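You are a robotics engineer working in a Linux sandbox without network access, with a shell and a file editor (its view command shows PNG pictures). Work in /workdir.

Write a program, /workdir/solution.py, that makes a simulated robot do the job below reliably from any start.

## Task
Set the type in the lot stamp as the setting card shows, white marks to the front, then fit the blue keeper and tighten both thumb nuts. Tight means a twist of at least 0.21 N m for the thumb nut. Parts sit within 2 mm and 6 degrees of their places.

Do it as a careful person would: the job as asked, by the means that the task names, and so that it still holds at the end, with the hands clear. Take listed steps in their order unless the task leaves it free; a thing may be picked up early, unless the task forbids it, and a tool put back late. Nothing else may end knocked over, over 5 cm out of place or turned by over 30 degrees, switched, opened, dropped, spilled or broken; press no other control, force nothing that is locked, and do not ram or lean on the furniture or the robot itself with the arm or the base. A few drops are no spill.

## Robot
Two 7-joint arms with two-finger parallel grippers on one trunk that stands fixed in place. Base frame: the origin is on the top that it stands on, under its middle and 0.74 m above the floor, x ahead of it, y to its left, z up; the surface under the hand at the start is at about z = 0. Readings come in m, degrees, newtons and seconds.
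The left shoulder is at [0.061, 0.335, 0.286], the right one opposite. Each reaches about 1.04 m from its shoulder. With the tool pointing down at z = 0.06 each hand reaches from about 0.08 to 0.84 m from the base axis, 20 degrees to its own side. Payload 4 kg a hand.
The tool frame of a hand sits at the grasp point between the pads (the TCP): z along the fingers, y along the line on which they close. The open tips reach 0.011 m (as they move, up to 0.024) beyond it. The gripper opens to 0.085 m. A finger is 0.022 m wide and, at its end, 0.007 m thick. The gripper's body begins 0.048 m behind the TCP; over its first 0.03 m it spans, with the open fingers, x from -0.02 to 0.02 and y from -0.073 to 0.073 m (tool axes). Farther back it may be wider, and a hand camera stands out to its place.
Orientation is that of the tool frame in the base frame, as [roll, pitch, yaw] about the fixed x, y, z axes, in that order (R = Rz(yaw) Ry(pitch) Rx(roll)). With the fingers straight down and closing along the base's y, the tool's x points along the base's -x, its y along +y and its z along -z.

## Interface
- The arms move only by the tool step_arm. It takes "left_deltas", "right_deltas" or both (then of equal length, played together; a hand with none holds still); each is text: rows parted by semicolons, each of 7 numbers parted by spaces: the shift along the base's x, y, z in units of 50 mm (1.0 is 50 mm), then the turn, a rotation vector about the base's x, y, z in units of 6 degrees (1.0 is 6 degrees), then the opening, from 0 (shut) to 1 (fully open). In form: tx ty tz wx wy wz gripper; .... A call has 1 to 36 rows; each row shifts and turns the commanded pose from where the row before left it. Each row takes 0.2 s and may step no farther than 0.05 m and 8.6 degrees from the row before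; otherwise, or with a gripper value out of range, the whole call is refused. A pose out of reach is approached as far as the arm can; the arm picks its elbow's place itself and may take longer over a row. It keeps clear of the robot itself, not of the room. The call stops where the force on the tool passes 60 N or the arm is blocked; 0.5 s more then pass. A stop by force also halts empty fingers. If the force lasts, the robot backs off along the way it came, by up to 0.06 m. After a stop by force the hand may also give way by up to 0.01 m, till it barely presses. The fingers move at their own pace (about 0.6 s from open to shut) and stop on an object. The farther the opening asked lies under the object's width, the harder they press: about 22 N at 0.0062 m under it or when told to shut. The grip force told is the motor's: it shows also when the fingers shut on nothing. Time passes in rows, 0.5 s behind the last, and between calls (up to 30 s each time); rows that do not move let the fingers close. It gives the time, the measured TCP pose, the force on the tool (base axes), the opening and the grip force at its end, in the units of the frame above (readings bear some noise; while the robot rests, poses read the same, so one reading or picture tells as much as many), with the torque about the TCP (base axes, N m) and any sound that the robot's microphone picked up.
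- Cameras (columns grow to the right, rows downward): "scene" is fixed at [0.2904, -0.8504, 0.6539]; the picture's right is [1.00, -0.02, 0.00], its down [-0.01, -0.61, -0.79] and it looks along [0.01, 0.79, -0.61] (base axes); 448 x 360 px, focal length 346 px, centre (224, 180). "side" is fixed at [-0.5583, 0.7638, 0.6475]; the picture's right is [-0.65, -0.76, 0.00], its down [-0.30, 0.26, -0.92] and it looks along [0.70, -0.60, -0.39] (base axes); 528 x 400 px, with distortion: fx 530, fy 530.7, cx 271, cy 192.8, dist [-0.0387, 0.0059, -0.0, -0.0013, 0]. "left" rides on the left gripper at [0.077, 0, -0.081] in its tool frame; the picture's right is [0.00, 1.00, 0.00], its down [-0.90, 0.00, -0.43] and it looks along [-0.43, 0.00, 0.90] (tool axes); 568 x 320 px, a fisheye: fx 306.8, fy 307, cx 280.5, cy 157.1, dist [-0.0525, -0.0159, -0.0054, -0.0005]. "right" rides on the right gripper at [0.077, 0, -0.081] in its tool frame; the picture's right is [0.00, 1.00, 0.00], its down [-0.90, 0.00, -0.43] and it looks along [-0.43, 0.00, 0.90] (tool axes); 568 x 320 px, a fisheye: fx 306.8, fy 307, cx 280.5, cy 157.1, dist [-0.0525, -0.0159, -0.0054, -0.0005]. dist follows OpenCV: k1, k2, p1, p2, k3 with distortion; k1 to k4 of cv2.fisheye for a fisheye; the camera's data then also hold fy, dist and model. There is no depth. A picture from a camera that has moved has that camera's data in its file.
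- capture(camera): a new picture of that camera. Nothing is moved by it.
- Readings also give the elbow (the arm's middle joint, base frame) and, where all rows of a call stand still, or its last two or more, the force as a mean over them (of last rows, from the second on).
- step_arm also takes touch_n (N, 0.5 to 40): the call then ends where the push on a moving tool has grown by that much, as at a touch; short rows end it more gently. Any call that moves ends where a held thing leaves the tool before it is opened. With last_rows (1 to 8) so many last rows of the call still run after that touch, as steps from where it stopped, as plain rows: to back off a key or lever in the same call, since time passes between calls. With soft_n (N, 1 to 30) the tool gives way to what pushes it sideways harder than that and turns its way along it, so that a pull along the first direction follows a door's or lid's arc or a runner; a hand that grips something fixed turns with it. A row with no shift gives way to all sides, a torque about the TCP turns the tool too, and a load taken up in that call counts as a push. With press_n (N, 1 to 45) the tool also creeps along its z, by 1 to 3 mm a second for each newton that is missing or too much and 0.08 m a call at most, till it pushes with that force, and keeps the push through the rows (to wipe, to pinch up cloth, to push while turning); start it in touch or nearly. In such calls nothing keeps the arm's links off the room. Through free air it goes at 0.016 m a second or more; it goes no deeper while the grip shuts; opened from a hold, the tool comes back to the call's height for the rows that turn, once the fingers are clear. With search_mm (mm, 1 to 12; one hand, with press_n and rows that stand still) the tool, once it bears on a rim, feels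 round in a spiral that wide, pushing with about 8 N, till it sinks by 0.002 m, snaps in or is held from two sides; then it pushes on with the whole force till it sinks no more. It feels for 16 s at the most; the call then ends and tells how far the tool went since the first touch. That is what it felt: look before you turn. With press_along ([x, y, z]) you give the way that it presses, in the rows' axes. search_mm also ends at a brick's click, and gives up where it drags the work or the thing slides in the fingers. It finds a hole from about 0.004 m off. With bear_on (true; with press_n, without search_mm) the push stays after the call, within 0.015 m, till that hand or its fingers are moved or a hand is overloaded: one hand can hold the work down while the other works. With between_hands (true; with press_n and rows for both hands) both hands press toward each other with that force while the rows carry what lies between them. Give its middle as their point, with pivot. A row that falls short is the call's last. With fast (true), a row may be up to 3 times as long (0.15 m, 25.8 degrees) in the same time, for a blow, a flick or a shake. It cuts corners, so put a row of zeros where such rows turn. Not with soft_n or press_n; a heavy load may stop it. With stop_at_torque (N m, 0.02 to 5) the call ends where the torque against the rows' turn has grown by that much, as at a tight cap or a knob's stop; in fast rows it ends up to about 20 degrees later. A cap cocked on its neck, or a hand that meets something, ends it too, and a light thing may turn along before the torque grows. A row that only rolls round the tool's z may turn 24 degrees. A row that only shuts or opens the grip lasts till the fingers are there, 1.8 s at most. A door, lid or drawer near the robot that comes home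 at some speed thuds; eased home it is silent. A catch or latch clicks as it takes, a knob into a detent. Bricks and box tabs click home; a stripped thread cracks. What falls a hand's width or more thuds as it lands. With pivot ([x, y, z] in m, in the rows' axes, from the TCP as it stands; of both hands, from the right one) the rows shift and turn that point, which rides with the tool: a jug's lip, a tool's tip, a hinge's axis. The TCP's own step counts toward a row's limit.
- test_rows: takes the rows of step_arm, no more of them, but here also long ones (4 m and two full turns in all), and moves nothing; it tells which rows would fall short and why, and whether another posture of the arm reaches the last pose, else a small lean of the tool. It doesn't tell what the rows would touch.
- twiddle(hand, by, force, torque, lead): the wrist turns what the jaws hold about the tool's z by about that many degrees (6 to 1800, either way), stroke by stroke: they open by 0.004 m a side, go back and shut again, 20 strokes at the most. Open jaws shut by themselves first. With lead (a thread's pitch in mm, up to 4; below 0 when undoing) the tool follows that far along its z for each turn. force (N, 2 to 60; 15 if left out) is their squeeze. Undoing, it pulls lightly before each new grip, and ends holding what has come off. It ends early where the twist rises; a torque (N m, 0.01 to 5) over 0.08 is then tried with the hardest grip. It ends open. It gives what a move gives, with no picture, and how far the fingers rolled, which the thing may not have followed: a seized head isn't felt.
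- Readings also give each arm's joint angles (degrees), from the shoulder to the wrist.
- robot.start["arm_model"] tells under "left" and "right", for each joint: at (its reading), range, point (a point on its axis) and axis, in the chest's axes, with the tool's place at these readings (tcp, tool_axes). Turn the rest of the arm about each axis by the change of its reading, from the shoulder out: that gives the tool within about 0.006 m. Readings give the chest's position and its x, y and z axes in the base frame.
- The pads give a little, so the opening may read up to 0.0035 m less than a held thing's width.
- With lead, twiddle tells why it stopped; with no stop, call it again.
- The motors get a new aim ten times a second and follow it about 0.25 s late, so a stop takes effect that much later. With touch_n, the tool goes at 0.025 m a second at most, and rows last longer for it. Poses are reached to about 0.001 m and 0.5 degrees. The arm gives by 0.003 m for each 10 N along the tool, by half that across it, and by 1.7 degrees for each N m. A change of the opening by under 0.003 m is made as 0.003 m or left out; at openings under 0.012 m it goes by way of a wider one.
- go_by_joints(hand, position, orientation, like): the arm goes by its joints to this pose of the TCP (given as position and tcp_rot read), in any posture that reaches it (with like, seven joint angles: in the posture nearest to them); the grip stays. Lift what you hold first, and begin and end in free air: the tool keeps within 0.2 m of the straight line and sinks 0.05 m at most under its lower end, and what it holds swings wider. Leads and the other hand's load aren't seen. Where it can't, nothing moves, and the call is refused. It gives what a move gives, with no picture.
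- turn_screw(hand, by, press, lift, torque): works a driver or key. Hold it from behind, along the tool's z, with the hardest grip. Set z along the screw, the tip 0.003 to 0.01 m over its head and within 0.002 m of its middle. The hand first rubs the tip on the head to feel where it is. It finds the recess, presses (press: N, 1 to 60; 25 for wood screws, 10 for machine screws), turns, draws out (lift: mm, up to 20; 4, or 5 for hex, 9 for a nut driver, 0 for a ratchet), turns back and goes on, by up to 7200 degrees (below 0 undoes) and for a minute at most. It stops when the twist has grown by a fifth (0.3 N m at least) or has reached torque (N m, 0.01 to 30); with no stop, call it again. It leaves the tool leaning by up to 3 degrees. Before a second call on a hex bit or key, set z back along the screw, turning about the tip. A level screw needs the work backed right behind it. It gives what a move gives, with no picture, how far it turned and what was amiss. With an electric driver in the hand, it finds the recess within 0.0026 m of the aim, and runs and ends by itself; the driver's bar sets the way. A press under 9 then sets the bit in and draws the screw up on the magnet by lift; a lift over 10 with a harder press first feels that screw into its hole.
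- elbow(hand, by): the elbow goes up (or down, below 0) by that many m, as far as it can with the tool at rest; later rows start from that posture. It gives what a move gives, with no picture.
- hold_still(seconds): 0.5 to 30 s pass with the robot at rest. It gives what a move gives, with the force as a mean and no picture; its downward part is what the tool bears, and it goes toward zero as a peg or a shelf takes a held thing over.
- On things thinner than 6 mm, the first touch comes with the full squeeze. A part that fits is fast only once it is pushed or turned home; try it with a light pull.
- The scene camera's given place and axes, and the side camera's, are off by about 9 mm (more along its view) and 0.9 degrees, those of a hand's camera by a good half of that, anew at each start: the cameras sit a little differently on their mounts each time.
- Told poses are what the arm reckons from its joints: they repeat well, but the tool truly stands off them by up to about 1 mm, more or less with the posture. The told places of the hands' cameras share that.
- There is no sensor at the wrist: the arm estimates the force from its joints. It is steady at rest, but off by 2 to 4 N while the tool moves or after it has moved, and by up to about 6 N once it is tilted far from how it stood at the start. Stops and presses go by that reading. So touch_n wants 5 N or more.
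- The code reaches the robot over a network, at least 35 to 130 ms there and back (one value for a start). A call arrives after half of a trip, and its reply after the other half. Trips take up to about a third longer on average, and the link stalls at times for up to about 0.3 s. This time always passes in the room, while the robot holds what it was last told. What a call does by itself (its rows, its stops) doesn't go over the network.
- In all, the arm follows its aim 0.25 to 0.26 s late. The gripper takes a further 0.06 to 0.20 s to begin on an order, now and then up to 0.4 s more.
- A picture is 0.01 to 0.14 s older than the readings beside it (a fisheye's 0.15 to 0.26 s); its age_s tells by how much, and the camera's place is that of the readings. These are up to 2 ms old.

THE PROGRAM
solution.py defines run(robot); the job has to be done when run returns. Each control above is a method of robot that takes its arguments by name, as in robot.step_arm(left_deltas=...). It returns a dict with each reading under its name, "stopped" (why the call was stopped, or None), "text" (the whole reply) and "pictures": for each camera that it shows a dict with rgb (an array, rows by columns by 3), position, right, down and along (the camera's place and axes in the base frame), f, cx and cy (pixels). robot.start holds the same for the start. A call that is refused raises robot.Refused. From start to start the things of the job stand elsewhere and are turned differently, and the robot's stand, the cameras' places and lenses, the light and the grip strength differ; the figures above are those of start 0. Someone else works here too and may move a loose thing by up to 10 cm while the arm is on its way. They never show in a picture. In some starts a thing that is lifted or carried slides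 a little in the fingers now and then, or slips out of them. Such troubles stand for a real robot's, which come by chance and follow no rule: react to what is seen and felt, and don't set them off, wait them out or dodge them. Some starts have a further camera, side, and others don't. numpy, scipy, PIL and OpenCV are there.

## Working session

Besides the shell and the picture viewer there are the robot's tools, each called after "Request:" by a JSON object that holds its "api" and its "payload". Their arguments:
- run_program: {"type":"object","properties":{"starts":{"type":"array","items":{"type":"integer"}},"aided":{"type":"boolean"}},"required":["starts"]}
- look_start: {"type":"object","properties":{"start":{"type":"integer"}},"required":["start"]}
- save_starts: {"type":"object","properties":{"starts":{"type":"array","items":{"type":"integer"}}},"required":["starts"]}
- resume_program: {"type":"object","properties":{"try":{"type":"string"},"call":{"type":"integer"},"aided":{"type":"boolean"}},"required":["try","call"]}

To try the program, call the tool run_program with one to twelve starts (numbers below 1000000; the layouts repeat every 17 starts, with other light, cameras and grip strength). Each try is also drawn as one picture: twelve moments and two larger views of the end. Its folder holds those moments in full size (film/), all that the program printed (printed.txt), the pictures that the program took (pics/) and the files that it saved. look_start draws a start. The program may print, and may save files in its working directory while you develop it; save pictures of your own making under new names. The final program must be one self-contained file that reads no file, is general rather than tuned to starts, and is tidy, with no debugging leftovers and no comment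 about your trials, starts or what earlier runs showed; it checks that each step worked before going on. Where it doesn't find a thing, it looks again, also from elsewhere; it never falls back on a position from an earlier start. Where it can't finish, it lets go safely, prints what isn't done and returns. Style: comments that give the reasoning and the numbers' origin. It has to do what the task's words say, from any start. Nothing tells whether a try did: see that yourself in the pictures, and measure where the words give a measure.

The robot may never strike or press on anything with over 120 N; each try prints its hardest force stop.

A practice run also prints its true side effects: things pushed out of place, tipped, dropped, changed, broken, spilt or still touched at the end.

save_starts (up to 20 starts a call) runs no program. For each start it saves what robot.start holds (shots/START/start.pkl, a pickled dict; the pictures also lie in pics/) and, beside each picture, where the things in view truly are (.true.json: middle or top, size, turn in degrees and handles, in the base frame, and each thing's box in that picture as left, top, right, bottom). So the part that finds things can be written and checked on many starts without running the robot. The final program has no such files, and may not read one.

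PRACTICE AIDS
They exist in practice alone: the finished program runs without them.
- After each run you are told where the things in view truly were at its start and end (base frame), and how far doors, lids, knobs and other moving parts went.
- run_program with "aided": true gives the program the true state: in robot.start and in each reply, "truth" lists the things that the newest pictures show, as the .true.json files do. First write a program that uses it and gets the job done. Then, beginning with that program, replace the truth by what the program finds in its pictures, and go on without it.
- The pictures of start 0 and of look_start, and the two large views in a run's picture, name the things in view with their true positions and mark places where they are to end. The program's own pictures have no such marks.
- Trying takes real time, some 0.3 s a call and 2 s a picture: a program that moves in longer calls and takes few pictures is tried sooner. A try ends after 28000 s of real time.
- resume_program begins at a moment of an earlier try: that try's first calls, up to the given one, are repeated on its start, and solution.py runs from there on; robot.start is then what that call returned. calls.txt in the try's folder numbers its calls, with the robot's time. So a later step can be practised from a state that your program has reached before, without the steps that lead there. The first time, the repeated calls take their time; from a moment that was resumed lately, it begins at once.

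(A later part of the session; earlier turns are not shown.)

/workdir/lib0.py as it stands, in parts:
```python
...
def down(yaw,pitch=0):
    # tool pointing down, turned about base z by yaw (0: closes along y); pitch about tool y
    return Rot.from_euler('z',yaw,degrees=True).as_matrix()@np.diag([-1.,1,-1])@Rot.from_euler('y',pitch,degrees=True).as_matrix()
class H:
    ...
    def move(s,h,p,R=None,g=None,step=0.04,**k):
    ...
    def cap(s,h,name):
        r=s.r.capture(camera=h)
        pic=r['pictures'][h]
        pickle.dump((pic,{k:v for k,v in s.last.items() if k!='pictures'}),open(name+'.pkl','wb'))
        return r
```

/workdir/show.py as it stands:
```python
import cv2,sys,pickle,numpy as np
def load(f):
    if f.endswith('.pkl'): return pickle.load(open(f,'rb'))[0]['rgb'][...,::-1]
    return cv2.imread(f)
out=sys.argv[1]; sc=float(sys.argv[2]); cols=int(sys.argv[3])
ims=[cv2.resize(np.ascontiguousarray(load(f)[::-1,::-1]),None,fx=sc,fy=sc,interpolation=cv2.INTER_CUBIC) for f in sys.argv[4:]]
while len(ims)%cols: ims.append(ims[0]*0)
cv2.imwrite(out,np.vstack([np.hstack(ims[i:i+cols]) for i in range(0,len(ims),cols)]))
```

View /workdir/pics/a.png

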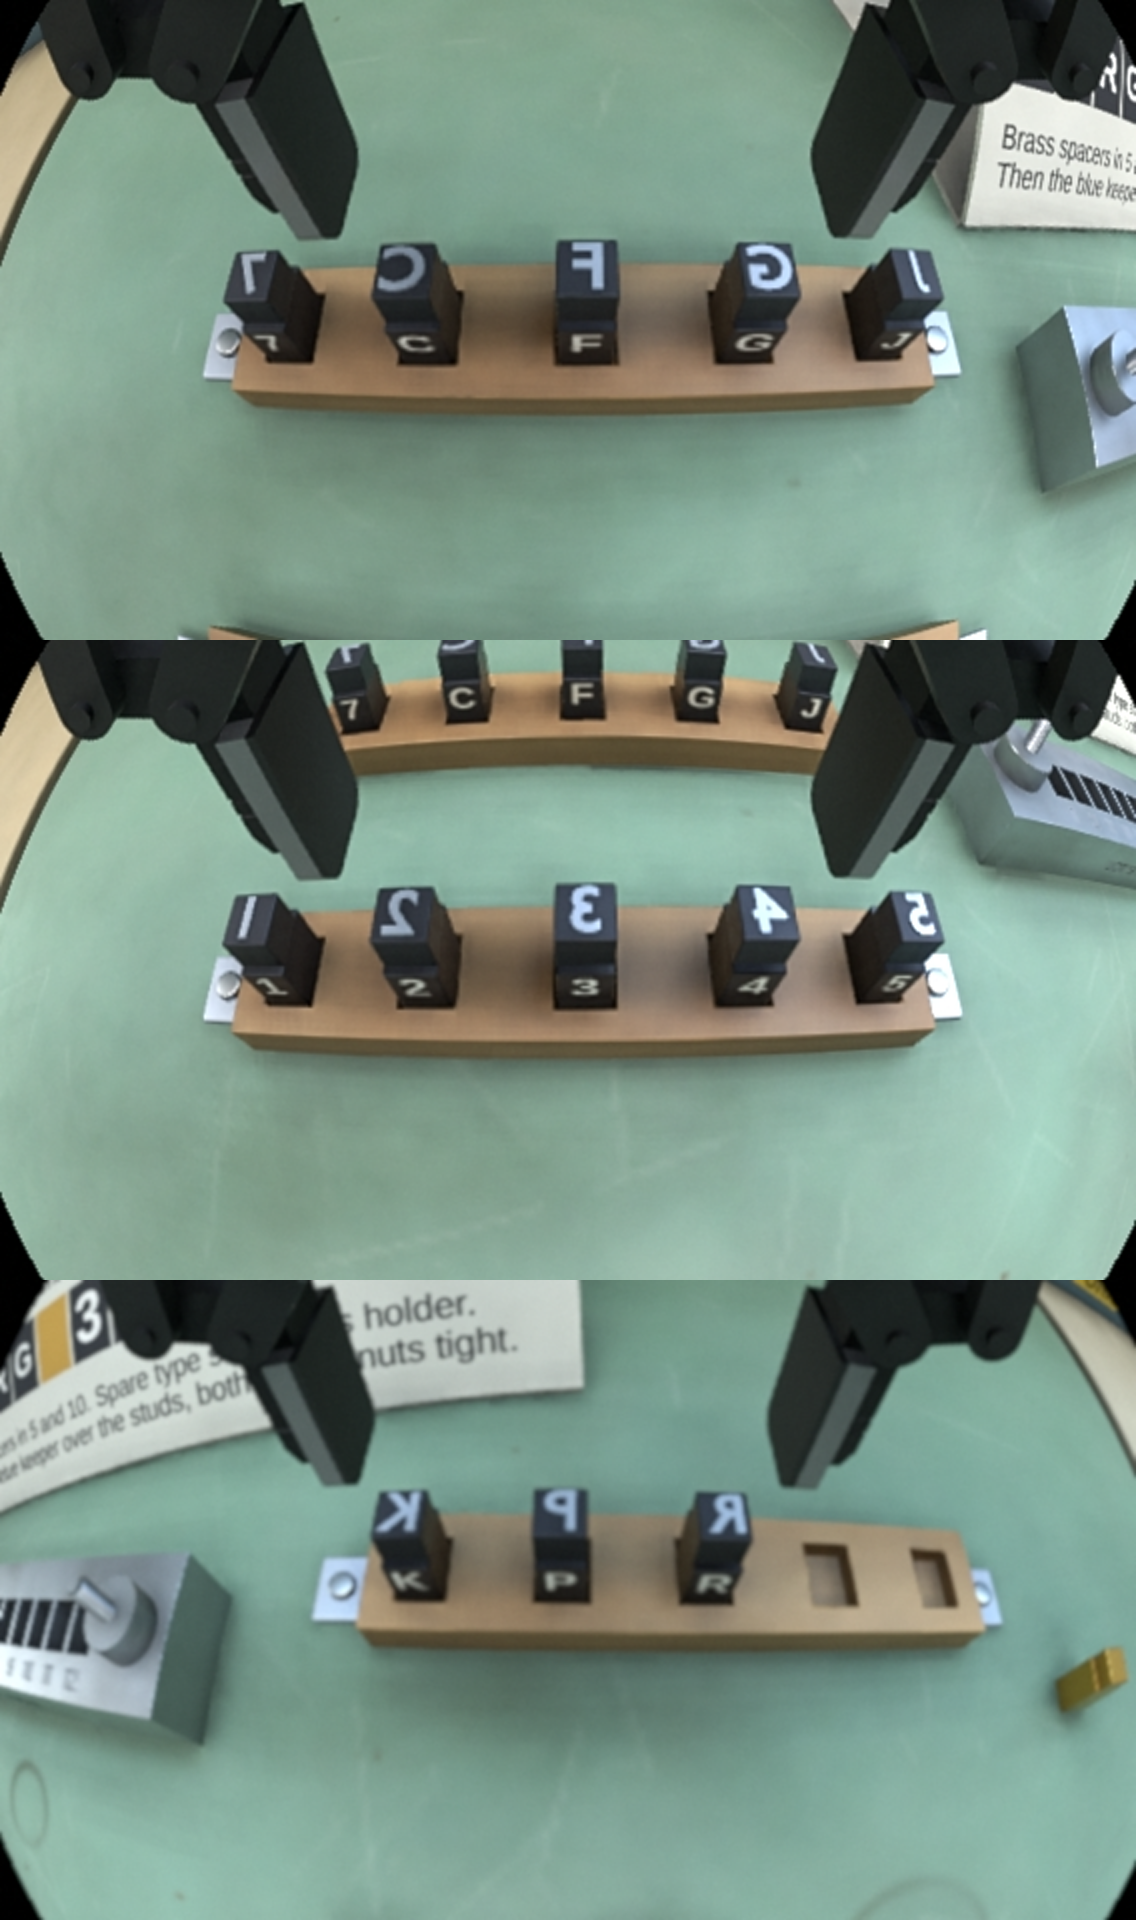

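View /workdir/pics/b.png

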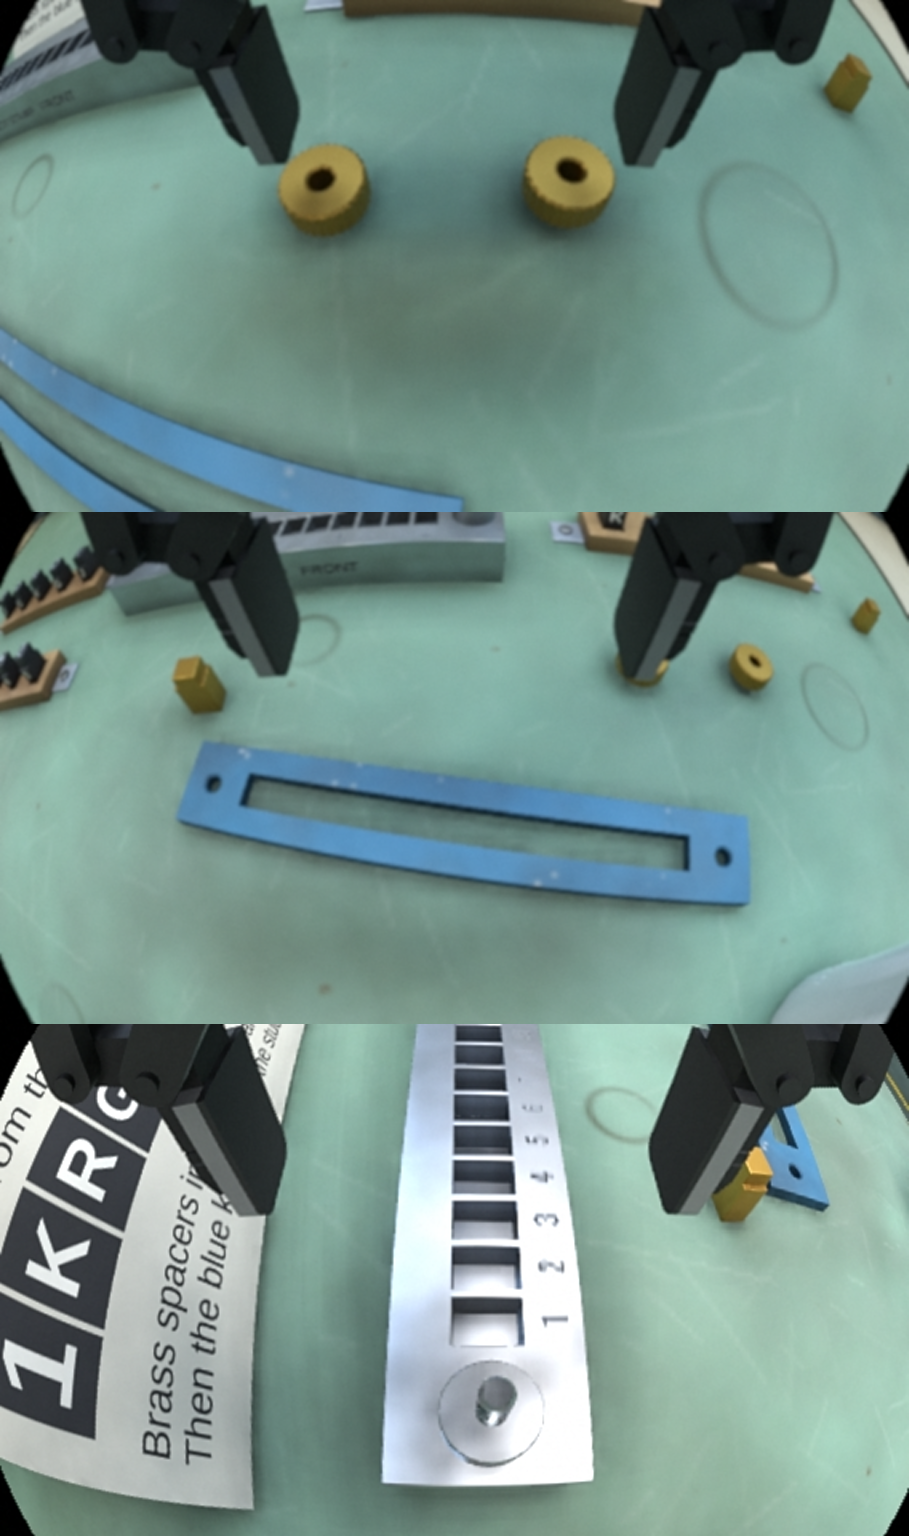

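```bash
cd /workdir
cat lib0.py > solution.py; cat >> solution.py <<'E'
def run(robot):
    h=H(robot)
    h.move('right',[0.30,-0.42,0.3],down(0))
    def shot(hand,name):
        h.last=robot.hold_still(seconds=0.5); print('   rest',h.last[hand+'_position'],h.last[hand+'_joint angles'],h.last[hand+'_force']); h.cap(hand,name)
    h.move('left',[0.38,0.0,0.2],down(0))
    i=0
    for p,R in [([0.39,0.02,0.11],down(0)),([0.39,-0.08,0.11],down(0)),([0.375,-0.03,0.11],down(45)),([0.375,-0.03,0.11],down(90)),([0.375,0.10,0.10],down(90)),([0.375,0.10,0.14],down(90,-25)),([0.375,-0.03,0.11],down(-45)),([0.375,-0.03,0.11],down(-90)),([0.375,-0.14,0.11],down(-90)),([0.33,-0.03,0.10],down(0,-35)),([0.40,-0.03,0.20],down(0,20))]:
        h.move('left',p,R); shot('left','c%02d'%i); i+=1
    h.move('left',[0.30,0.354,0.13],down(0))
    for k in range(8):
        r=robot.step_arm(left_deltas='0.004 0 0 0 0 0 1'); print('small',r['left_position'],r['left_tcp_rot'])
    for k in range(8):
        r=robot.step_arm(left_deltas='-0.004 0 0 0 0 0 1'); print('small-',r['left_position'],r['left_tcp_rot'])
    for k in range(3):
        r=robot.step_arm(left_deltas='0 0 0 0 0 0 1'); print('zero',r['left_position'],r['left_tcp_rot'])
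    h.last=r
    h.move('left',[0.24,0.27,0.06],down(0,-35)); shot('left','t0')
    h.move('left',[0.295,0.354,0.11],down(0))
    h.move('left',[0.295,0.354,0.09],down(90),g=0.4); shot('left','t1')
    h.move('left',[0.295,0.354,0.056],down(90),g=0.4); shot('left','t2')
    h.move('left',[0.295,0.354,0.056],down(90),g=0.); shot('left','t3'); print(h.last['text'])
    h.move('left',[0.295,0.354,0.13],down(90)); shot('left','t4')
    h.move('left',[0.375,0.06,0.13],down(90)); shot('left','t5')
    h.move('left',[0.375,0.06,0.085],down(90)); shot('left','t6')
    h.move('left',[0.375,0.06,0.13],down(90))
    h.move('left',[0.30,0.0,0.13],down(0));
    h.move('right',[0.33,-0.16,0.13],down(90,-40)); shot('right','t7')
    print([t for t in h.last['truth'] if 'one' in t['name'] or 'chase' in t['name']])
E
```

```text
(no output)
```

Request:
{"api": "run_program", "payload": {"starts": [0], "aided": true}}

```text
start 0: the program ran to its end; ended at 82 s after 82 calls; force stops 0; side effects: ls type is still touched; picture: runs/004_start0/film.png
truly, at the start (base frame, m): letter p type middle [0.405, -0.288, 0.027], turned -90.0 degrees; figure seven type middle [0.405, 0.354, 0.027], turned -90.0 degrees; brass spacer middle [0.363, -0.493, 0.017], turned 179.0 degrees; figure two type middle [0.295, 0.312, 0.027], turned -90.0 degrees; figure five type middle [0.295, 0.186, 0.027], turned -90.0 degrees; figure four type middle [0.295, 0.228, 0.027], turned -90.0 degrees; figure three type middle [0.295, 0.27, 0.027], turned -90.0 degrees; brass spacer middle [0.261, -0.003, 0.017], turned 4.0 degrees; letter g type middle [0.405, 0.228, 0.027], turned -90.0 degrees; letter r type middle [0.405, -0.33, 0.027], turned -90.0 degrees; letter k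 type middle [0.405, -0.246, 0.027], turned -90.0 degrees; figure one type middle [0.295, 0.354, 0.027], turned -90.0 degrees; keeper plate middle [0.19, -0.144, 0.004], turned 82.0 degrees; thumb nut middle [0.281, -0.24, 0.008], turned -113.0 degrees; thumb nut middle [0.285, -0.316, 0.008], turned -78.0 degrees; letter j type middle [0.405, 0.186, 0.027], turned -90.0 degrees
truly, at the end (base frame, m): letter p type middle [0.405, -0.288, 0.027], turned -90.0 degrees; figure seven type middle [0.405, 0.354, 0.027], turned -90.0 degrees; brass spacer middle [0.363, -0.493, 0.017], turned 179.0 degrees; figure two type middle [0.295, 0.312, 0.027], turned -90.0 degrees; figure five type middle [0.295, 0.186, 0.027], turned -90.0 degrees; figure four type middle [0.295, 0.228, 0.027], turned -90.0 degrees; figure three type middle [0.295, 0.27, 0.027], turned -90.0 degrees; brass spacer middle [0.261, -0.003, 0.017], turned 4.0 degrees; letter g type middle [0.405, 0.228, 0.027], turned -90.0 degrees; letter r type middle [0.405, -0.33, 0.027], turned -90.0 degrees; letter k type middle [0.405, -0.246, 0.027], turned -90.0 degrees; figure one type middle [0.3, 0.001, 0.099], turned -180.0 degrees; keeper plate middle [0.19, -0.144, 0.004], turned 82.0 degrees; thumb nut middle [0.281, -0.24, 0.008], turned -113.0 degrees; thumb nut middle [0.285, -0.316, 0.008], turned -78.0 degrees; type chase middle [0.375, -0.03, 0.033], turned -90.0 degrees
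o [0.295 0.354 0.056] got [0.2956, 0.354, 0.0557] [179.7, 0.2, -89.8] [1.3, -1.3, 1.4] None [] 62.3
   rest [0.2956, 0.354, 0.0561] [-31.5, 27.9, -33.6, 142.7, 49.1, 20.4, 43.7] [1.5, -1.3, 1.0]
left to [0.295 0.354 0.056] got [0.2949, 0.3539, 0.0577] [-179.8, 0.0, -90.1] [0.6, -0.7, 7.3] None [] 64.7
   rest [0.295, 0.3539, 0.0577] [-32.3, 27.5, -34.0, 143.1, 49.0, 20.0, 44.3] [0.6, -0.7, 7.2]
time: 65.7
left_position: [0.295, 0.3539, 0.0577]
left_tcp_rot: [-179.8, 0.0, -90.1]
left_force: [0.6, -0.7, 7.2]
left_mean force: [0.59, -0.66, 7.25]
left_moment: [0.15, 0.21, -0.03]
left_grip_width: 0.0149
left_gripper_force: 21.8
left_joint angles: [-32.3, 27.5, -34.0, 143.1, 49.0, 20.0, 44.3]
left_elbow: [0.2181, 0.4379, 0.6609]
right_position: [0.2997, -0.4207, 0.3003]
right_tcp_rot: [179.9, 0.1, -180.0]
right_force: [0.7, 2.5, 1.8]
right_mean force: [0.73, 2.49, 1.75]
right_moment: [-0.47, 0.19, -0.03]
right_grip_width: 0.0852
right_gripper_force: 0.1
right_joint angles: [-89.3, 42.5, -118.4, 112.2, 36.5, 91.0, 143.9]
right_elbow: [0.0482, -0.6099, 0.6001]
chest position: [-0.0002, -0.0, 0.2859]
chest axes: [[1.0, 0.0, 0.0001], [0.0, 1.0, 0.0001], [-0.0001, -0.0001, 1.0]]
left to [0.295 0.354 0.13 ] got [0.2941, 0.3538, 0.1281] [-179.9, 0.0, -90.1] [1.7, 0.0, -1.4] None [] 66.8
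   rest [0.2943, 0.3537, 0.1279] [-56.0, 18.0, -59.9, 137.0, 26.6, 36.6, 65.6] [1.3, -0.5, -1.1]
left to [0.375 0.06  0.13 ] got [0.3756, 0.0597, 0.1303] [-179.9, 0.0, -90.1] [1.0, 0.6, 1.1] None [] 70.0
   rest [0.3752, 0.0602, 0.1305] [9.9, 35.0, -45.2, 106.6, 31.5, 51.4, 19.9] [1.3, 1.2, 1.3]
left to [0.375 0.06  0.085] got [0.374, 0.0604, 0.0846] [179.6, 0.0, -90.1] [0.6, -0.3, -0.4] None [] 72.3
   rest [0.3743, 0.0602, 0.085] [12.2, 39.8, -42.0, 109.1, 36.4, 45.6, 15.9] [0.7, -0.4, -0.4]
left to [0.375 0.06  0.13 ] got [0.376, 0.0598, 0.1302] [179.7, 0.0, -89.7] [1.7, -0.2, -1.1] None [] 74.3
left to [0.3  0.   0.13] got [0.2996, 0.0002, 0.1294] [-179.6, 0.1, -180.0] [1.7, 0.6, 0.8] None [] 77.3
right to [ 0.33 -0.16  0.13] got [0.3299, -0.1585, 0.1296] [180.0, 40.2, -90.3] [-0.2, 0.7, 1.0] None [] 80.7
   rest [0.33, -0.159, 0.1297] [-41.6, 104.6, -125.0, 136.8, 77.7, 84.5, 175.0] [-0.1, 0.7, 1.2]
[{'name': 'figure one type', 'centre': [0.3, 0.001, 0.099], 'size': [0.014, 0.02, 0.039], 'yaw': -180.0, 'tilt': 0, 'foot_top_z': [0.079, 0.118]}, {'name': 'type chase', 'centre': [0.375, -0.03, 0.033], 'size': [0.28, 0.056, 0.066], 'yaw': -90.0, 'tilt': 0, 'foot_top_z': [0.0, 0.066]}]
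```

```bash
cd /workdir; d=runs/004_start0; head -52 $d/printed.txt | cut -c1-150; python3 show.py pics/a.png 1.4 2 $d/t0.pkl $d/t1.pkl $d/t3.pkl $d/t5.pkl $d/t6.pkl $d/t7.pkl
```

```text
right to [ 0.3  -0.42  0.3 ] got [0.2992, -0.4197, 0.3002] [179.9, 0.2, -180.0] [1.2, 2.1, 1.5] None [] 1.7
left to [0.38 0.   0.2 ] got [0.38, 0.0, 0.1998] [-180.0, 0.0, -180.0] [1.3, -0.1, 2.5] None [] 3.2
left to [0.39 0.02 0.11] got [0.3905, 0.0205, 0.1097] [-180.0, -0.1, -180.0] [0.4, 0.4, 1.2] None [] 4.3
   rest [0.3903, 0.0205, 0.1103] [24.8, 36.1, -27.5, 100.8, 21.3, 48.3, 117.9] [0.3, 0.4, 0.9]
left to [ 0.39 -0.08  0.11] got [0.3897, -0.081, 0.1089] [179.8, -0.1, 180.0] [1.7, 0.5, 2.4] None [] 6.7
   rest [0.3895, -0.0805, 0.1094] [36.4, 43.5, -25.5, 85.2, 20.9, 56.0, 112.5] [1.6, 0.8, 1.8]
left to [ 0.375 -0.03   0.11 ] got [0.3753, -0.0301, 0.1107] [180.0, 0.0, -134.6] [3.4, 0.2, 0.0] None [] 9.7
   rest [0.3753, -0.0303, 0.1106] [39.1, 36.6, -14.8, 95.7, 11.6, 49.2, 76.1] [3.4, 0.1, 0.0]
left to [ 0.375 -0.03   0.11 ] got [0.3746, -0.0292, 0.1098] [179.9, 0.0, -90.0] [2.2, 0.4, 1.9] None [] 12.6
   rest [0.3747, -0.0291, 0.1098] [47.3, 35.4, -1.9, 96.4, 1.3, 48.3, 40.4] [2.0, 0.2, 1.8]
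left to [0.375 0.1   0.1  ] got [0.3753, 0.0999, 0.1006] [179.9, -0.2, -90.1] [0.9, -0.7, 0.3] None [] 15.2
   rest [0.3752, 0.0997, 0.1002] [33.5, 28.1, -3.2, 114.0, 2.2, 38.1, 52.0] [0.8, -0.5, -0.4]
left to [0.375 0.1   0.14 ] got [0.3748, 0.0999, 0.1405] [-179.4, 25.1, -89.8] [2.0, -1.5, 1.9] None [] 17.6
   rest [0.375, 0.0996, 0.1403] [53.5, 35.2, 6.8, 96.5, 14.4, 67.7, 34.8] [1.7, -1.5, 1.7]
left to [ 0.375 -0.03   0.11 ] got [0.375, -0.0292, 0.1095] [179.6, 0.1, 134.9] [-0.1, 1.0, 0.5] None [] 22.9
   rest [0.3748, -0.0291, 0.1097] [26.3, 41.1, -36.4, 95.6, 29.7, 53.2, 150.8] [0.0, 1.1, 0.6]
left to [ 0.375 -0.03   0.11 ] got [0.3752, -0.0302, 0.111] [-179.6, 0.0, 90.1] [0.5, -0.4, 0.7] None [] 25.7
   rest [0.3748, -0.0301, 0.1105] [12.1, 57.0, -69.5, 94.4, 56.0, 70.5, 175.5] [0.5, -0.3, 0.8]
left to [ 0.375 -0.14   0.11 ] got [0.3748, -0.14, 0.1095] [180.0, -0.3, 89.8] [0.1, 1.5, 2.9] None [] 27.9
   rest [0.3747, -0.1396, 0.1095] [26.5, 65.1, -71.2, 75.1, 60.9, 80.0, 175.4] [0.2, 1.3, 2.7]
left to [ 0.33 -0.03  0.1 ] got [0.3308, -0.0303, 0.0994] [179.9, 35.0, 179.9] [1.8, -4.3, -0.3] None [] 32.1
   rest [0.3308, -0.0303, 0.1005] [68.1, 34.3, -10.0, 119.7, 71.2, 42.1, 42.3] [1.4, -3.3, 0.0]
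left to [ 0.4  -0.03  0.2 ] got [0.3998, -0.0304, 0.1996] [-179.9, -20.1, 179.7] [2.0, -0.4, 0.7] None [] 35.4
   rest [0.3997, -0.0305, 0.1991] [16.3, 51.1, -50.6, 67.6, 20.1, 87.1, 119.3] [1.9, -0.5, 0.6]
left to [0.3   0.354 0.13 ] got [0.299, 0.3547, 0.1295] [-179.9, 0.1, -179.8] [1.5, -2.0, 2.0] None [] 39.2
small [0.3001, 0.3544, 0.1297] [179.9, 0.1, -179.7]
small [0.3, 0.3542, 0.1296] [179.9, 0.1, -179.8]
small [0.3, 0.3542, 0.1297] [179.9, 0.1, -179.8]
small [0.3008, 0.3546, 0.1297] [179.9, 0.0, -179.8]
small [0.3006, 0.3547, 0.1298] [179.9, 0.1, -179.8]
small [0.3006, 0.3547, 0.1298] [179.9, 0.1, -179.8]
small [0.3018, 0.3544, 0.1296] [179.9, 0.1, -179.7]
small [0.3018, 0.3543, 0.1296] [179.9, 0.1, -179.8]
small- [0.3018, 0.3543, 0.1296] [179.9, 0.1, -179.8]
small- [0.3018, 0.3543, 0.1296] [179.9, 0.1, -179.8]
small- [0.3007, 0.3544, 0.1298] [179.9, 0.1, -179.8]
small- [0.3007, 0.3545, 0.1298] [179.9, 0.1, -179.8]
small- [0.3007, 0.3544, 0.1298] [179.9, 0.1, -179.8]
small- [0.3007, 0.3545, 0.1298] [179.9, 0.1, -179.8]
small- [0.3007, 0.3545, 0.1298] [179.9, 0.1, -179.8]
small- [0.2998, 0.3544, 0.1298] [179.9, 0.1, -179.8]
zero [0.2998, 0.3544, 0.1298] [179.9, 0.1, -179.8]
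zero [0.2998, 0.3544, 0.1298] [179.9, 0.1, -179.8]
zero [0.2998, 0.3544, 0.1298] [179.9, 0.1, -179.8]
left to [0.24 0.27 0.06] got [0.2889, 0.3369, 0.1161] [-179.9, 6.9, -179.7] [-0.5, -0.6, 2.8] None [] 55.7
   rest [0.2888, 0.337, 0.1162] [-64.2, 28.5, -81.6, 144.8, 55.7, 37.0, 117.7] [-0.4, -0.5, 2.8]
left to [0.295 0.354 0.11 ] got [0.2943, 0.354, 0.1101] [-179.8, 0.4, 179.7] [1.6, -0.9, 2.5] None [] 57.5
left to [0.295 0.354 0.09 ] got [0.2957, 0.3548, 0.0896] [179.7, -0.2, -89.6] [1.1, 0.2, 0.6] None [] 60.5
   rest [0.2958, 0.3546, 0.0897] [-43.6, 23.6, -46.9, 140.0, 36.8, 28.6, 55.6] [1.7, 0.1, 0.7]
left to [0.295 0.354 0.056] got [0.2956, 0.354, 0.0557] [179.7, 0.2, -89.8] [1.3, -1.3, 1.4] None [] 62.3
   rest [0.2956, 0.354, 0.0561] [-31.5, 27.9, -33.6, 142.7, 49.1, 20.4, 43.7] [1.5, -1.3, 1.0]
left to [0.295 0.354 0.056] got [0.2949, 0.3539, 0.0577] [-179.8, 0.0, -90.1] [0.6, -0.7, 7.3] None [] 64.7
```

View /workdir/pics/a.png

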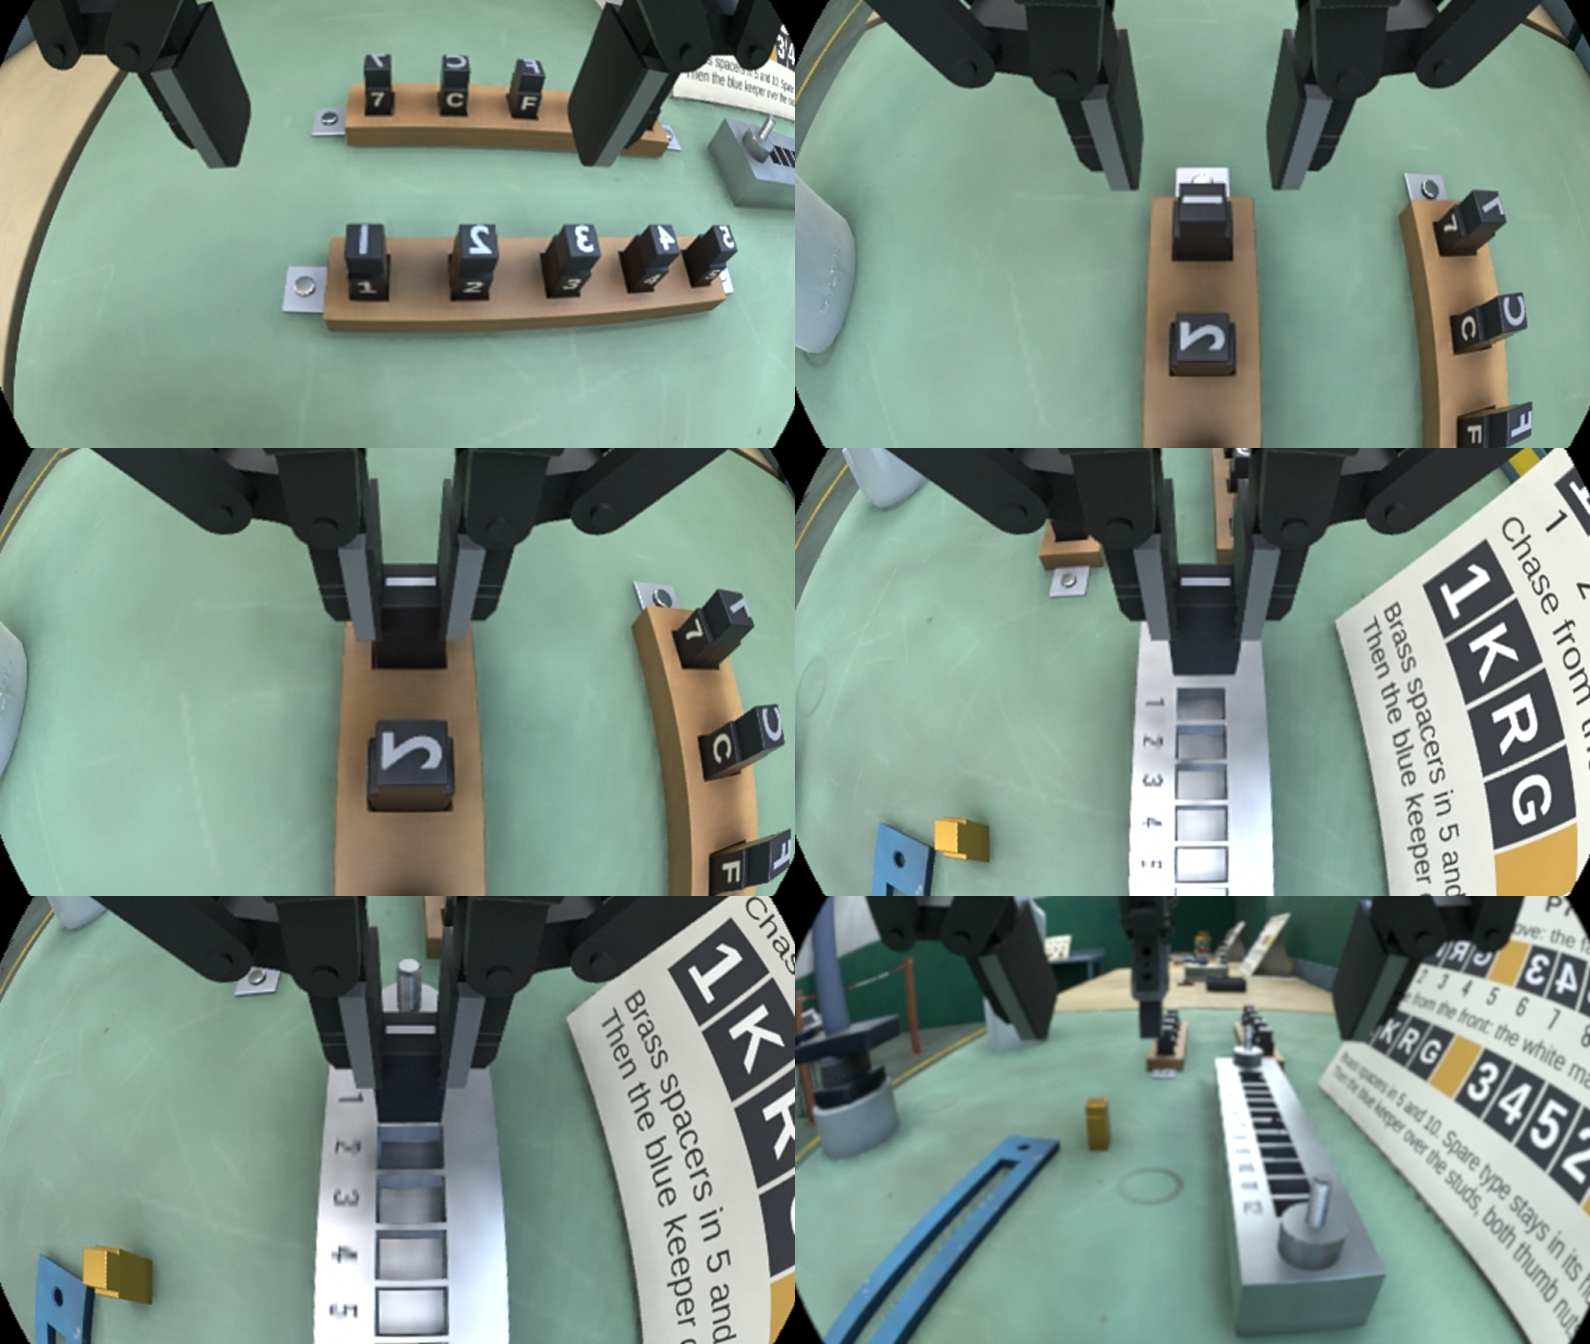

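```bash
cd /workdir; cat > geo.py <<'E'
import numpy as np, cv2, pickle
from scipy.spatial.transform import Rotation as Rot
from scipy.optimize import least_squares
from scipy.ndimage import map_coordinates
def campose(pic,he):
    R=np.column_stack([pic['right'],pic['down'],pic['along']]); u,s,vt=np.linalg.svd(R); R=u@vt
    return pic['position']+R@he[:3], R@Rot.from_rotvec(he[3:6]).as_matrix()
def proj(pic,he,P):
    p,R=campose(pic,he); q=(P-p)@R
    r=np.hypot(q[...,0],q[...,1])+1e-12; th=np.arctan2(r,q[...,2]); k=pic['dist']
    td=th*(1+k[0]*th**2+k[1]*th**4+k[2]*th**6+k[3]*th**8)
    s=1+(he[6] if len(he)>6 else 0)
    return np.stack([pic['cx']+s*pic['f']*td*q[...,0]/r,pic['cy']+s*pic['fy']*td*q[...,1]/r],-1)
def ortho(pic,he,z,x0,x1,y0,y1,res):
    xs=np.arange(x1,x0,-res); ys=np.arange(y1,y0,-res)
    X,Y=np.meshgrid(xs,ys,indexing='ij')
    uv=proj(pic,he,np.stack([X,Y,X*0+z],-1)).astype(np.float32)
    return cv2.remap(np.ascontiguousarray(pic['rgb'][...,::-1]),uv[...,0],uv[...,1],cv2.INTER_CUBIC)
def L(f): return pickle.load(open(f,'rb'))
E
python3 - <<'E'
from geo import *
d='runs/004_start0/'
ims=[ortho(L(d+f'c{i:02d}.pkl')[0],np.zeros(6),0.03,0.335,0.415,-0.19,0.13,0.00025) for i in (0,1,3,7)]
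cv2.imwrite('pics/a.png',np.vstack(ims))
E
```

```text
(no output)
```

View /workdir/pics/a.png

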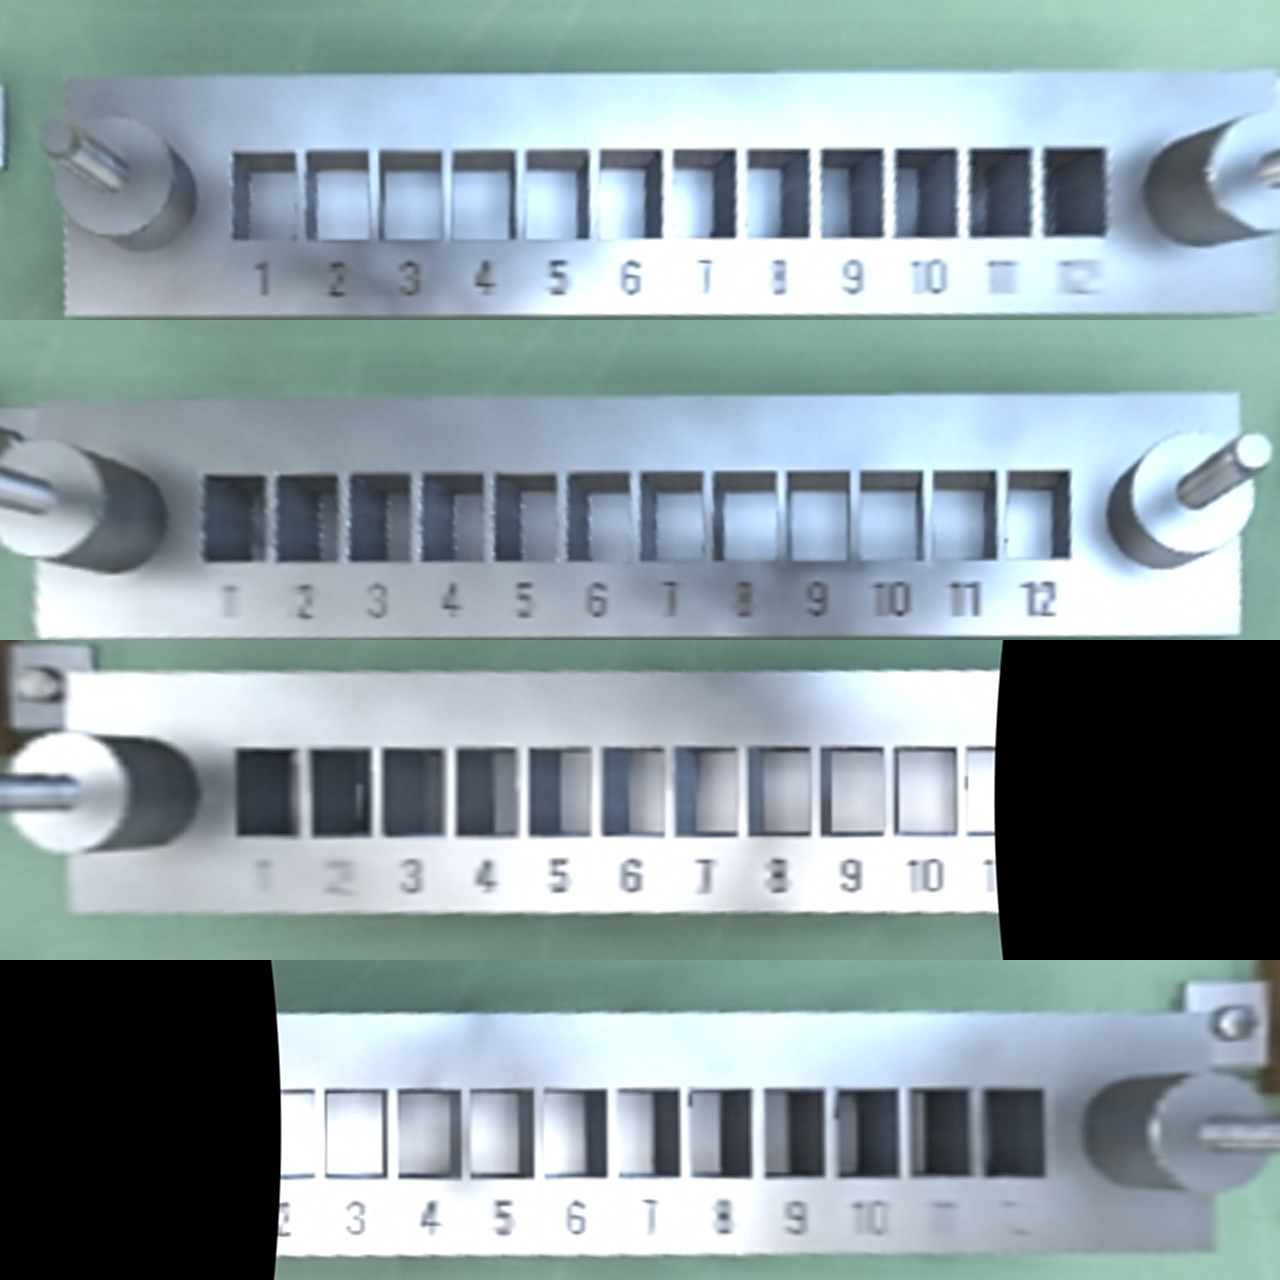

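```bash
cd /workdir; cat >> geo.py <<'E'
def seg(a,b,step=0.002,m=0.0012):
    a=np.array(a,float);b=np.array(b,float);Ln=np.linalg.norm(b-a)
    return a,b
def samples(segs,counts):
    P=[];T=[]
    for (a,b),n in zip(segs,counts):
        a=np.array(a,float);b=np.array(b,float);Ln=np.linalg.norm(b-a); m=min(0.0015/Ln,0.3)
        t=np.linspace(m,1-m,n)[:,None] if n>1 else np.array([[.5]])
        P.append(a+(b-a)*t);T.append(np.tile((b-a)/Ln,(n,1)))
    return np.vstack(P),np.vstack(T)
def circ(c,r,n=24):
    a=np.linspace(0,2*np.pi,n+1); d=0.02
    return [((c[0]+r*np.cos(t-d),c[1]+r*np.sin(t-d),c[2]),(c[0]+r*np.cos(t+d),c[1]+r*np.sin(t+d),c[2])) for t in a[:-1]]
def rect(cx,cy,z,w,h):
    c=[(cx-w/2,cy-h/2,z),(cx+w/2,cy-h/2,z),(cx+w/2,cy+h/2,z),(cx-w/2,cy+h/2,z)]
    return [(c[i],c[(i+1)%4]) for i in range(4)]
def search(pic,he,P,T,rng,minstr=6,dark=0.):
    uv=proj(pic,he,P); t=proj(pic,he,P+T*1e-4)-uv; t/=np.linalg.norm(t,axis=1,keepdims=True)+1e-12
    n=np.stack([-t[:,1],t[:,0]],1)
    s=np.arange(-rng-1,rng+1.01,0.25)
    im=pic['rgb'].astype(np.float32)
    prof=0
    for a in (-1.5,-.5,.5,1.5):
        q=(uv[:,None]+s[None,:,None]*n[:,None]+a*t[:,None]).astype(np.float32)
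        prof=prof+cv2.remap(im,q[...,0],q[...,1],cv2.INTER_CUBIC)/4
    g=np.linalg.norm(prof[:,4:]-prof[:,:-4],axis=2); s=s[2:-2]
    gw=g*np.exp(-.5*(s/(rng*.8))**2)
    pk=np.zeros_like(g,bool); pk[:,1:-1]=(g[:,1:-1]>=g[:,:-2])&(g[:,1:-1]>g[:,2:])
    i=np.clip(np.argmax(gw*pk,1),1,len(s)-2); k=np.arange(len(i))
    a,b,c=g[k,i-1],g[k,i],g[k,i+1]
    off=s[i]+.25*np.clip(.5*(a-c)/(a-2*b+c-1e-9),-1,1)
    ok=(b>minstr)&pk[k,i]&(uv[:,0]>8)&(uv[:,0]<560)&(uv[:,1]>4)&(uv[:,1]<316)
    return uv+off[:,None]*n,n,ok,b
def fingers_open(uv):
    return (uv[:,1]>192)&((uv[:,0]<195)|(uv[:,0]>372))
def overlay(pic,he,P,sc=3,ok=None):
    im=cv2.resize(np.ascontiguousarray(pic['rgb'][...,::-1]),None,fx=sc,fy=sc,interpolation=cv2.INTER_CUBIC)
    for i,(u,v) in enumerate(proj(pic,he,P)):
        if abs(u)<2000 and abs(v)<2000: cv2.circle(im,(int(((u+.5)*sc-.5)*16),int(((v+.5)*sc-.5)*16)),14,(0,0,255) if ok is None or ok[i] else (255,0,255),-1,cv2.LINE_AA,4)
    return im[::-1,::-1]
E
cat > fitchase.py <<'E'
from geo import *
d='runs/004_start0/'
pics=[L(d+f'c{i:02d}.pkl')[0] for i in range(11)]
names='x y yaw H L W pitch pw pl px sy br bz'.split()
x0=np.array([0,0,0,0,0,0,0, .375,-.03,0,.038,.28,.056,.0171,.015,.021,0,.121,.013,.05])
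def model(x,stage):
    cx,cy,yaw,H,Ln,W,pitch,pw,pl,px,sy,br,bz=x[7:]
    S=rect(0,0,H,W,Ln); C=[10,50,10,50]
    if stage>0:
        for i in range(12): S+=rect(px,(i-5.5)*pitch,H,pl,pw); C+=[4,3,4,3]
    if stage>1:
        for s in(-1,1): S+=circ((0,s*sy,bz),br); C+=[1]*24
    P,T=samples(S,C); R=Rot.from_euler('z',yaw).as_matrix()
    return P@R.T+[cx,cy,0],T@R.T
x=x0.copy()
for stage,rng,free in [(0,16,[0,1,2,7,8,9,10]),(0,10,[0,1,2,7,8,9,10]),(0,5,list(range(6))+[7,8,9,10]),(0,3,list(range(6))+[7,8,9,10]),(1,3,list(range(6))+[7,8,9,10,13,14,15,16]),(1,2,list(range(6))+list(range(7,17))),(2,4,[17,18,19]),(2,3,[17,18,19]),(2,2,list(range(20))),(2,1.5,list(range(20))),(2,1.5,list(range(6))+list(range(7,20)))]:
    if 6 not in free: x[6]=0
    P,T=model(x,stage); obs=[]
    for p in pics:
        q,n,ok,b=search(p,x[:7],P,T,rng); ok&=~fingers_open(q); obs.append((q,n,ok))
    def res(v):
        y=x.copy(); y[free]=v; P,_=model(y,stage)
        return np.concatenate([((proj(p,y[:7],P[ok])-q[ok])*n[ok]).sum(1) for p,(q,n,ok) in zip(pics,obs)])
    r=least_squares(res,x[free],loss='cauchy',f_scale=rng/5,x_scale=1e-3); x[free]=r.x
    print(stage,rng,len(r.fun),np.median(abs(r.fun)).round(3),np.round(x[:7]*1000,2),dict(zip(names,np.round(x[7:]*1000,2).tolist())))
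np.save('he_left0.npy',x[:6])
# per view pose offsets
P,T=model(x,2)
for p in pics:
    q,n,ok,b=search(p,x[:7],P,T,1.5); ok&=~fingers_open(q)
    r=least_squares(lambda v:((proj(p,x[:7],(P[ok]-[.375,-.03,.04])@Rot.from_rotvec(v[3:]).as_matrix().T+[.375,-.03,.04]+v[:3])-q[ok])*n[ok]).sum(1),np.zeros(6),loss='cauchy',f_scale=.3,x_scale=1e-3)
    print(np.round(r.x*1000,2),np.median(abs(r.fun)).round(3))
cv2.imwrite('pics/a.png',np.vstack([overlay(pics[i],x[:7],P,2.5) for i in (0,9)]))
E
python3 fitchase.py
```

```text
0 16 899 2.298 [ 2.45 10.42  0.2   0.    0.    0.    0.  ] {'x': 374.39, 'y': -30.1, 'yaw': 0.22, 'H': 44.34, 'L': 280.0, 'W': 56.0, 'pitch': 17.1, 'pw': 15.0, 'pl': 21.0, 'px': 0.0, 'sy': 121.0, 'br': 13.0, 'bz': 50.0}
0 10 913 0.511 [ 2.67  8.23 10.15  0.    0.    0.    0.  ] {'x': 374.43, 'y': -30.3, 'yaw': 2.38, 'H': 35.93, 'L': 280.0, 'W': 56.0, 'pitch': 17.1, 'pw': 15.0, 'pl': 21.0, 'px': 0.0, 'sy': 121.0, 'br': 13.0, 'bz': 50.0}
0 5 910 0.23 [ 1.71  6.38 13.4  -3.11  4.65  5.44  0.  ] {'x': 374.45, 'y': -30.03, 'yaw': -0.78, 'H': 32.28, 'L': 280.0, 'W': 56.0, 'pitch': 17.1, 'pw': 15.0, 'pl': 21.0, 'px': 0.0, 'sy': 121.0, 'br': 13.0, 'bz': 50.0}
0 3 899 0.22 [ 1.73  5.83 14.13 -4.57  4.62  5.27  0.  ] {'x': 374.45, 'y': -29.94, 'yaw': -0.75, 'H': 31.51, 'L': 280.0, 'W': 56.0, 'pitch': 17.1, 'pw': 15.0, 'pl': 21.0, 'px': 0.0, 'sy': 121.0, 'br': 13.0, 'bz': 50.0}
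1 3 2244 0.259 [ 1.73  5.71 14.32 -5.12  4.36  5.2   0.  ] {'x': 374.49, 'y': -29.96, 'yaw': -0.89, 'H': 31.37, 'L': 280.0, 'W': 56.0, 'pitch': 16.99, 'pw': 14.76, 'pl': 20.71, 'px': -0.01, 'sy': 121.0, 'br': 13.0, 'bz': 50.0}
1 2 2230 0.248 [ 1.72  5.64 14.36 -5.39  4.43  5.21  0.  ] {'x': 374.48, 'y': -29.95, 'yaw': -0.92, 'H': 31.32, 'L': 280.03, 'W': 56.0, 'pitch': 16.99, 'pw': 14.76, 'pl': 20.71, 'px': -0.01, 'sy': 121.0, 'br': 13.0, 'bz': 50.0}
2 4 2525 0.29 [ 1.72  5.64 14.36 -5.39  4.43  5.21  0.  ] {'x': 374.48, 'y': -29.95, 'yaw': -0.92, 'H': 31.32, 'L': 280.03, 'W': 56.0, 'pitch': 16.99, 'pw': 14.76, 'pl': 20.71, 'px': -0.01, 'sy': 121.42, 'br': 12.6, 'bz': 46.23}
2 3 2561 0.264 [ 1.72  5.64 14.36 -5.39  4.43  5.21  0.  ] {'x': 374.48, 'y': -29.95, 'yaw': -0.92, 'H': 31.32, 'L': 280.03, 'W': 56.0, 'pitch': 16.99, 'pw': 14.76, 'pl': 20.71, 'px': -0.01, 'sy': 121.92, 'br': 12.53, 'bz': 44.8}
2 2 2555 0.256 [ 1.75  5.78 13.77 -4.87  4.26  5.12  2.28] {'x': 374.49, 'y': -29.95, 'yaw': -0.86, 'H': 31.39, 'L': 280.06, 'W': 56.04, 'pitch': 17.0, 'pw': 14.77, 'pl': 20.72, 'px': -0.01, 'sy': 122.0, 'br': 12.55, 'bz': 44.7}
2 1.5 2543 0.253 [ 1.75  5.74 13.79 -4.99  4.28  5.13  2.3 ] {'x': 374.48, 'y': -29.94, 'yaw': -0.88, 'H': 31.37, 'L': 280.02, 'W': 56.03, 'pitch': 17.0, 'pw': 14.76, 'pl': 20.72, 'px': -0.01, 'sy': 121.99, 'br': 12.55, 'bz': 44.7}
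2 1.5 2549 0.258 [ 1.72  5.71 14.28 -5.11  4.46  5.18  0.  ] {'x': 374.48, 'y': -29.95, 'yaw': -0.86, 'H': 31.36, 'L': 280.03, 'W': 56.01, 'pitch': 17.0, 'pw': 14.77, 'pl': 20.71, 'px': -0.01, 'sy': 121.99, 'br': 12.54, 'bz': 44.71}
[ 0.15 -0.06  0.07  0.17 -0.44 -0.31] 0.136
[-0.06  0.15  0.1   0.67 -0.67  0.15] 0.156
[ 0.07 -0.06 -0.43  2.62 -7.55  0.93] 0.115
[-0.03 -0.24 -0.28  5.58  0.1  -0.27] 0.163
[ 0.18  0.02 -0.11 -1.46 -1.99  1.07] 0.225
[-0.23  0.64 -1.08  6.17  2.79 -1.25] 0.168
[-0.15  0.03  0.08 -2.24 -0.39 -0.4 ] 0.109
[ 0.06 -0.02  0.03 -0.6   8.02 -0.35] 0.204
[ 0.06 -0.06  0.25 -0.06  1.3   0.48] 0.224
[-0.03  0.31 -0.05  1.35 -5.55 -1.7 ] 0.21
[-0.13 -0.16 -0.17 -1.25 -3.23  1.22] 0.262
```

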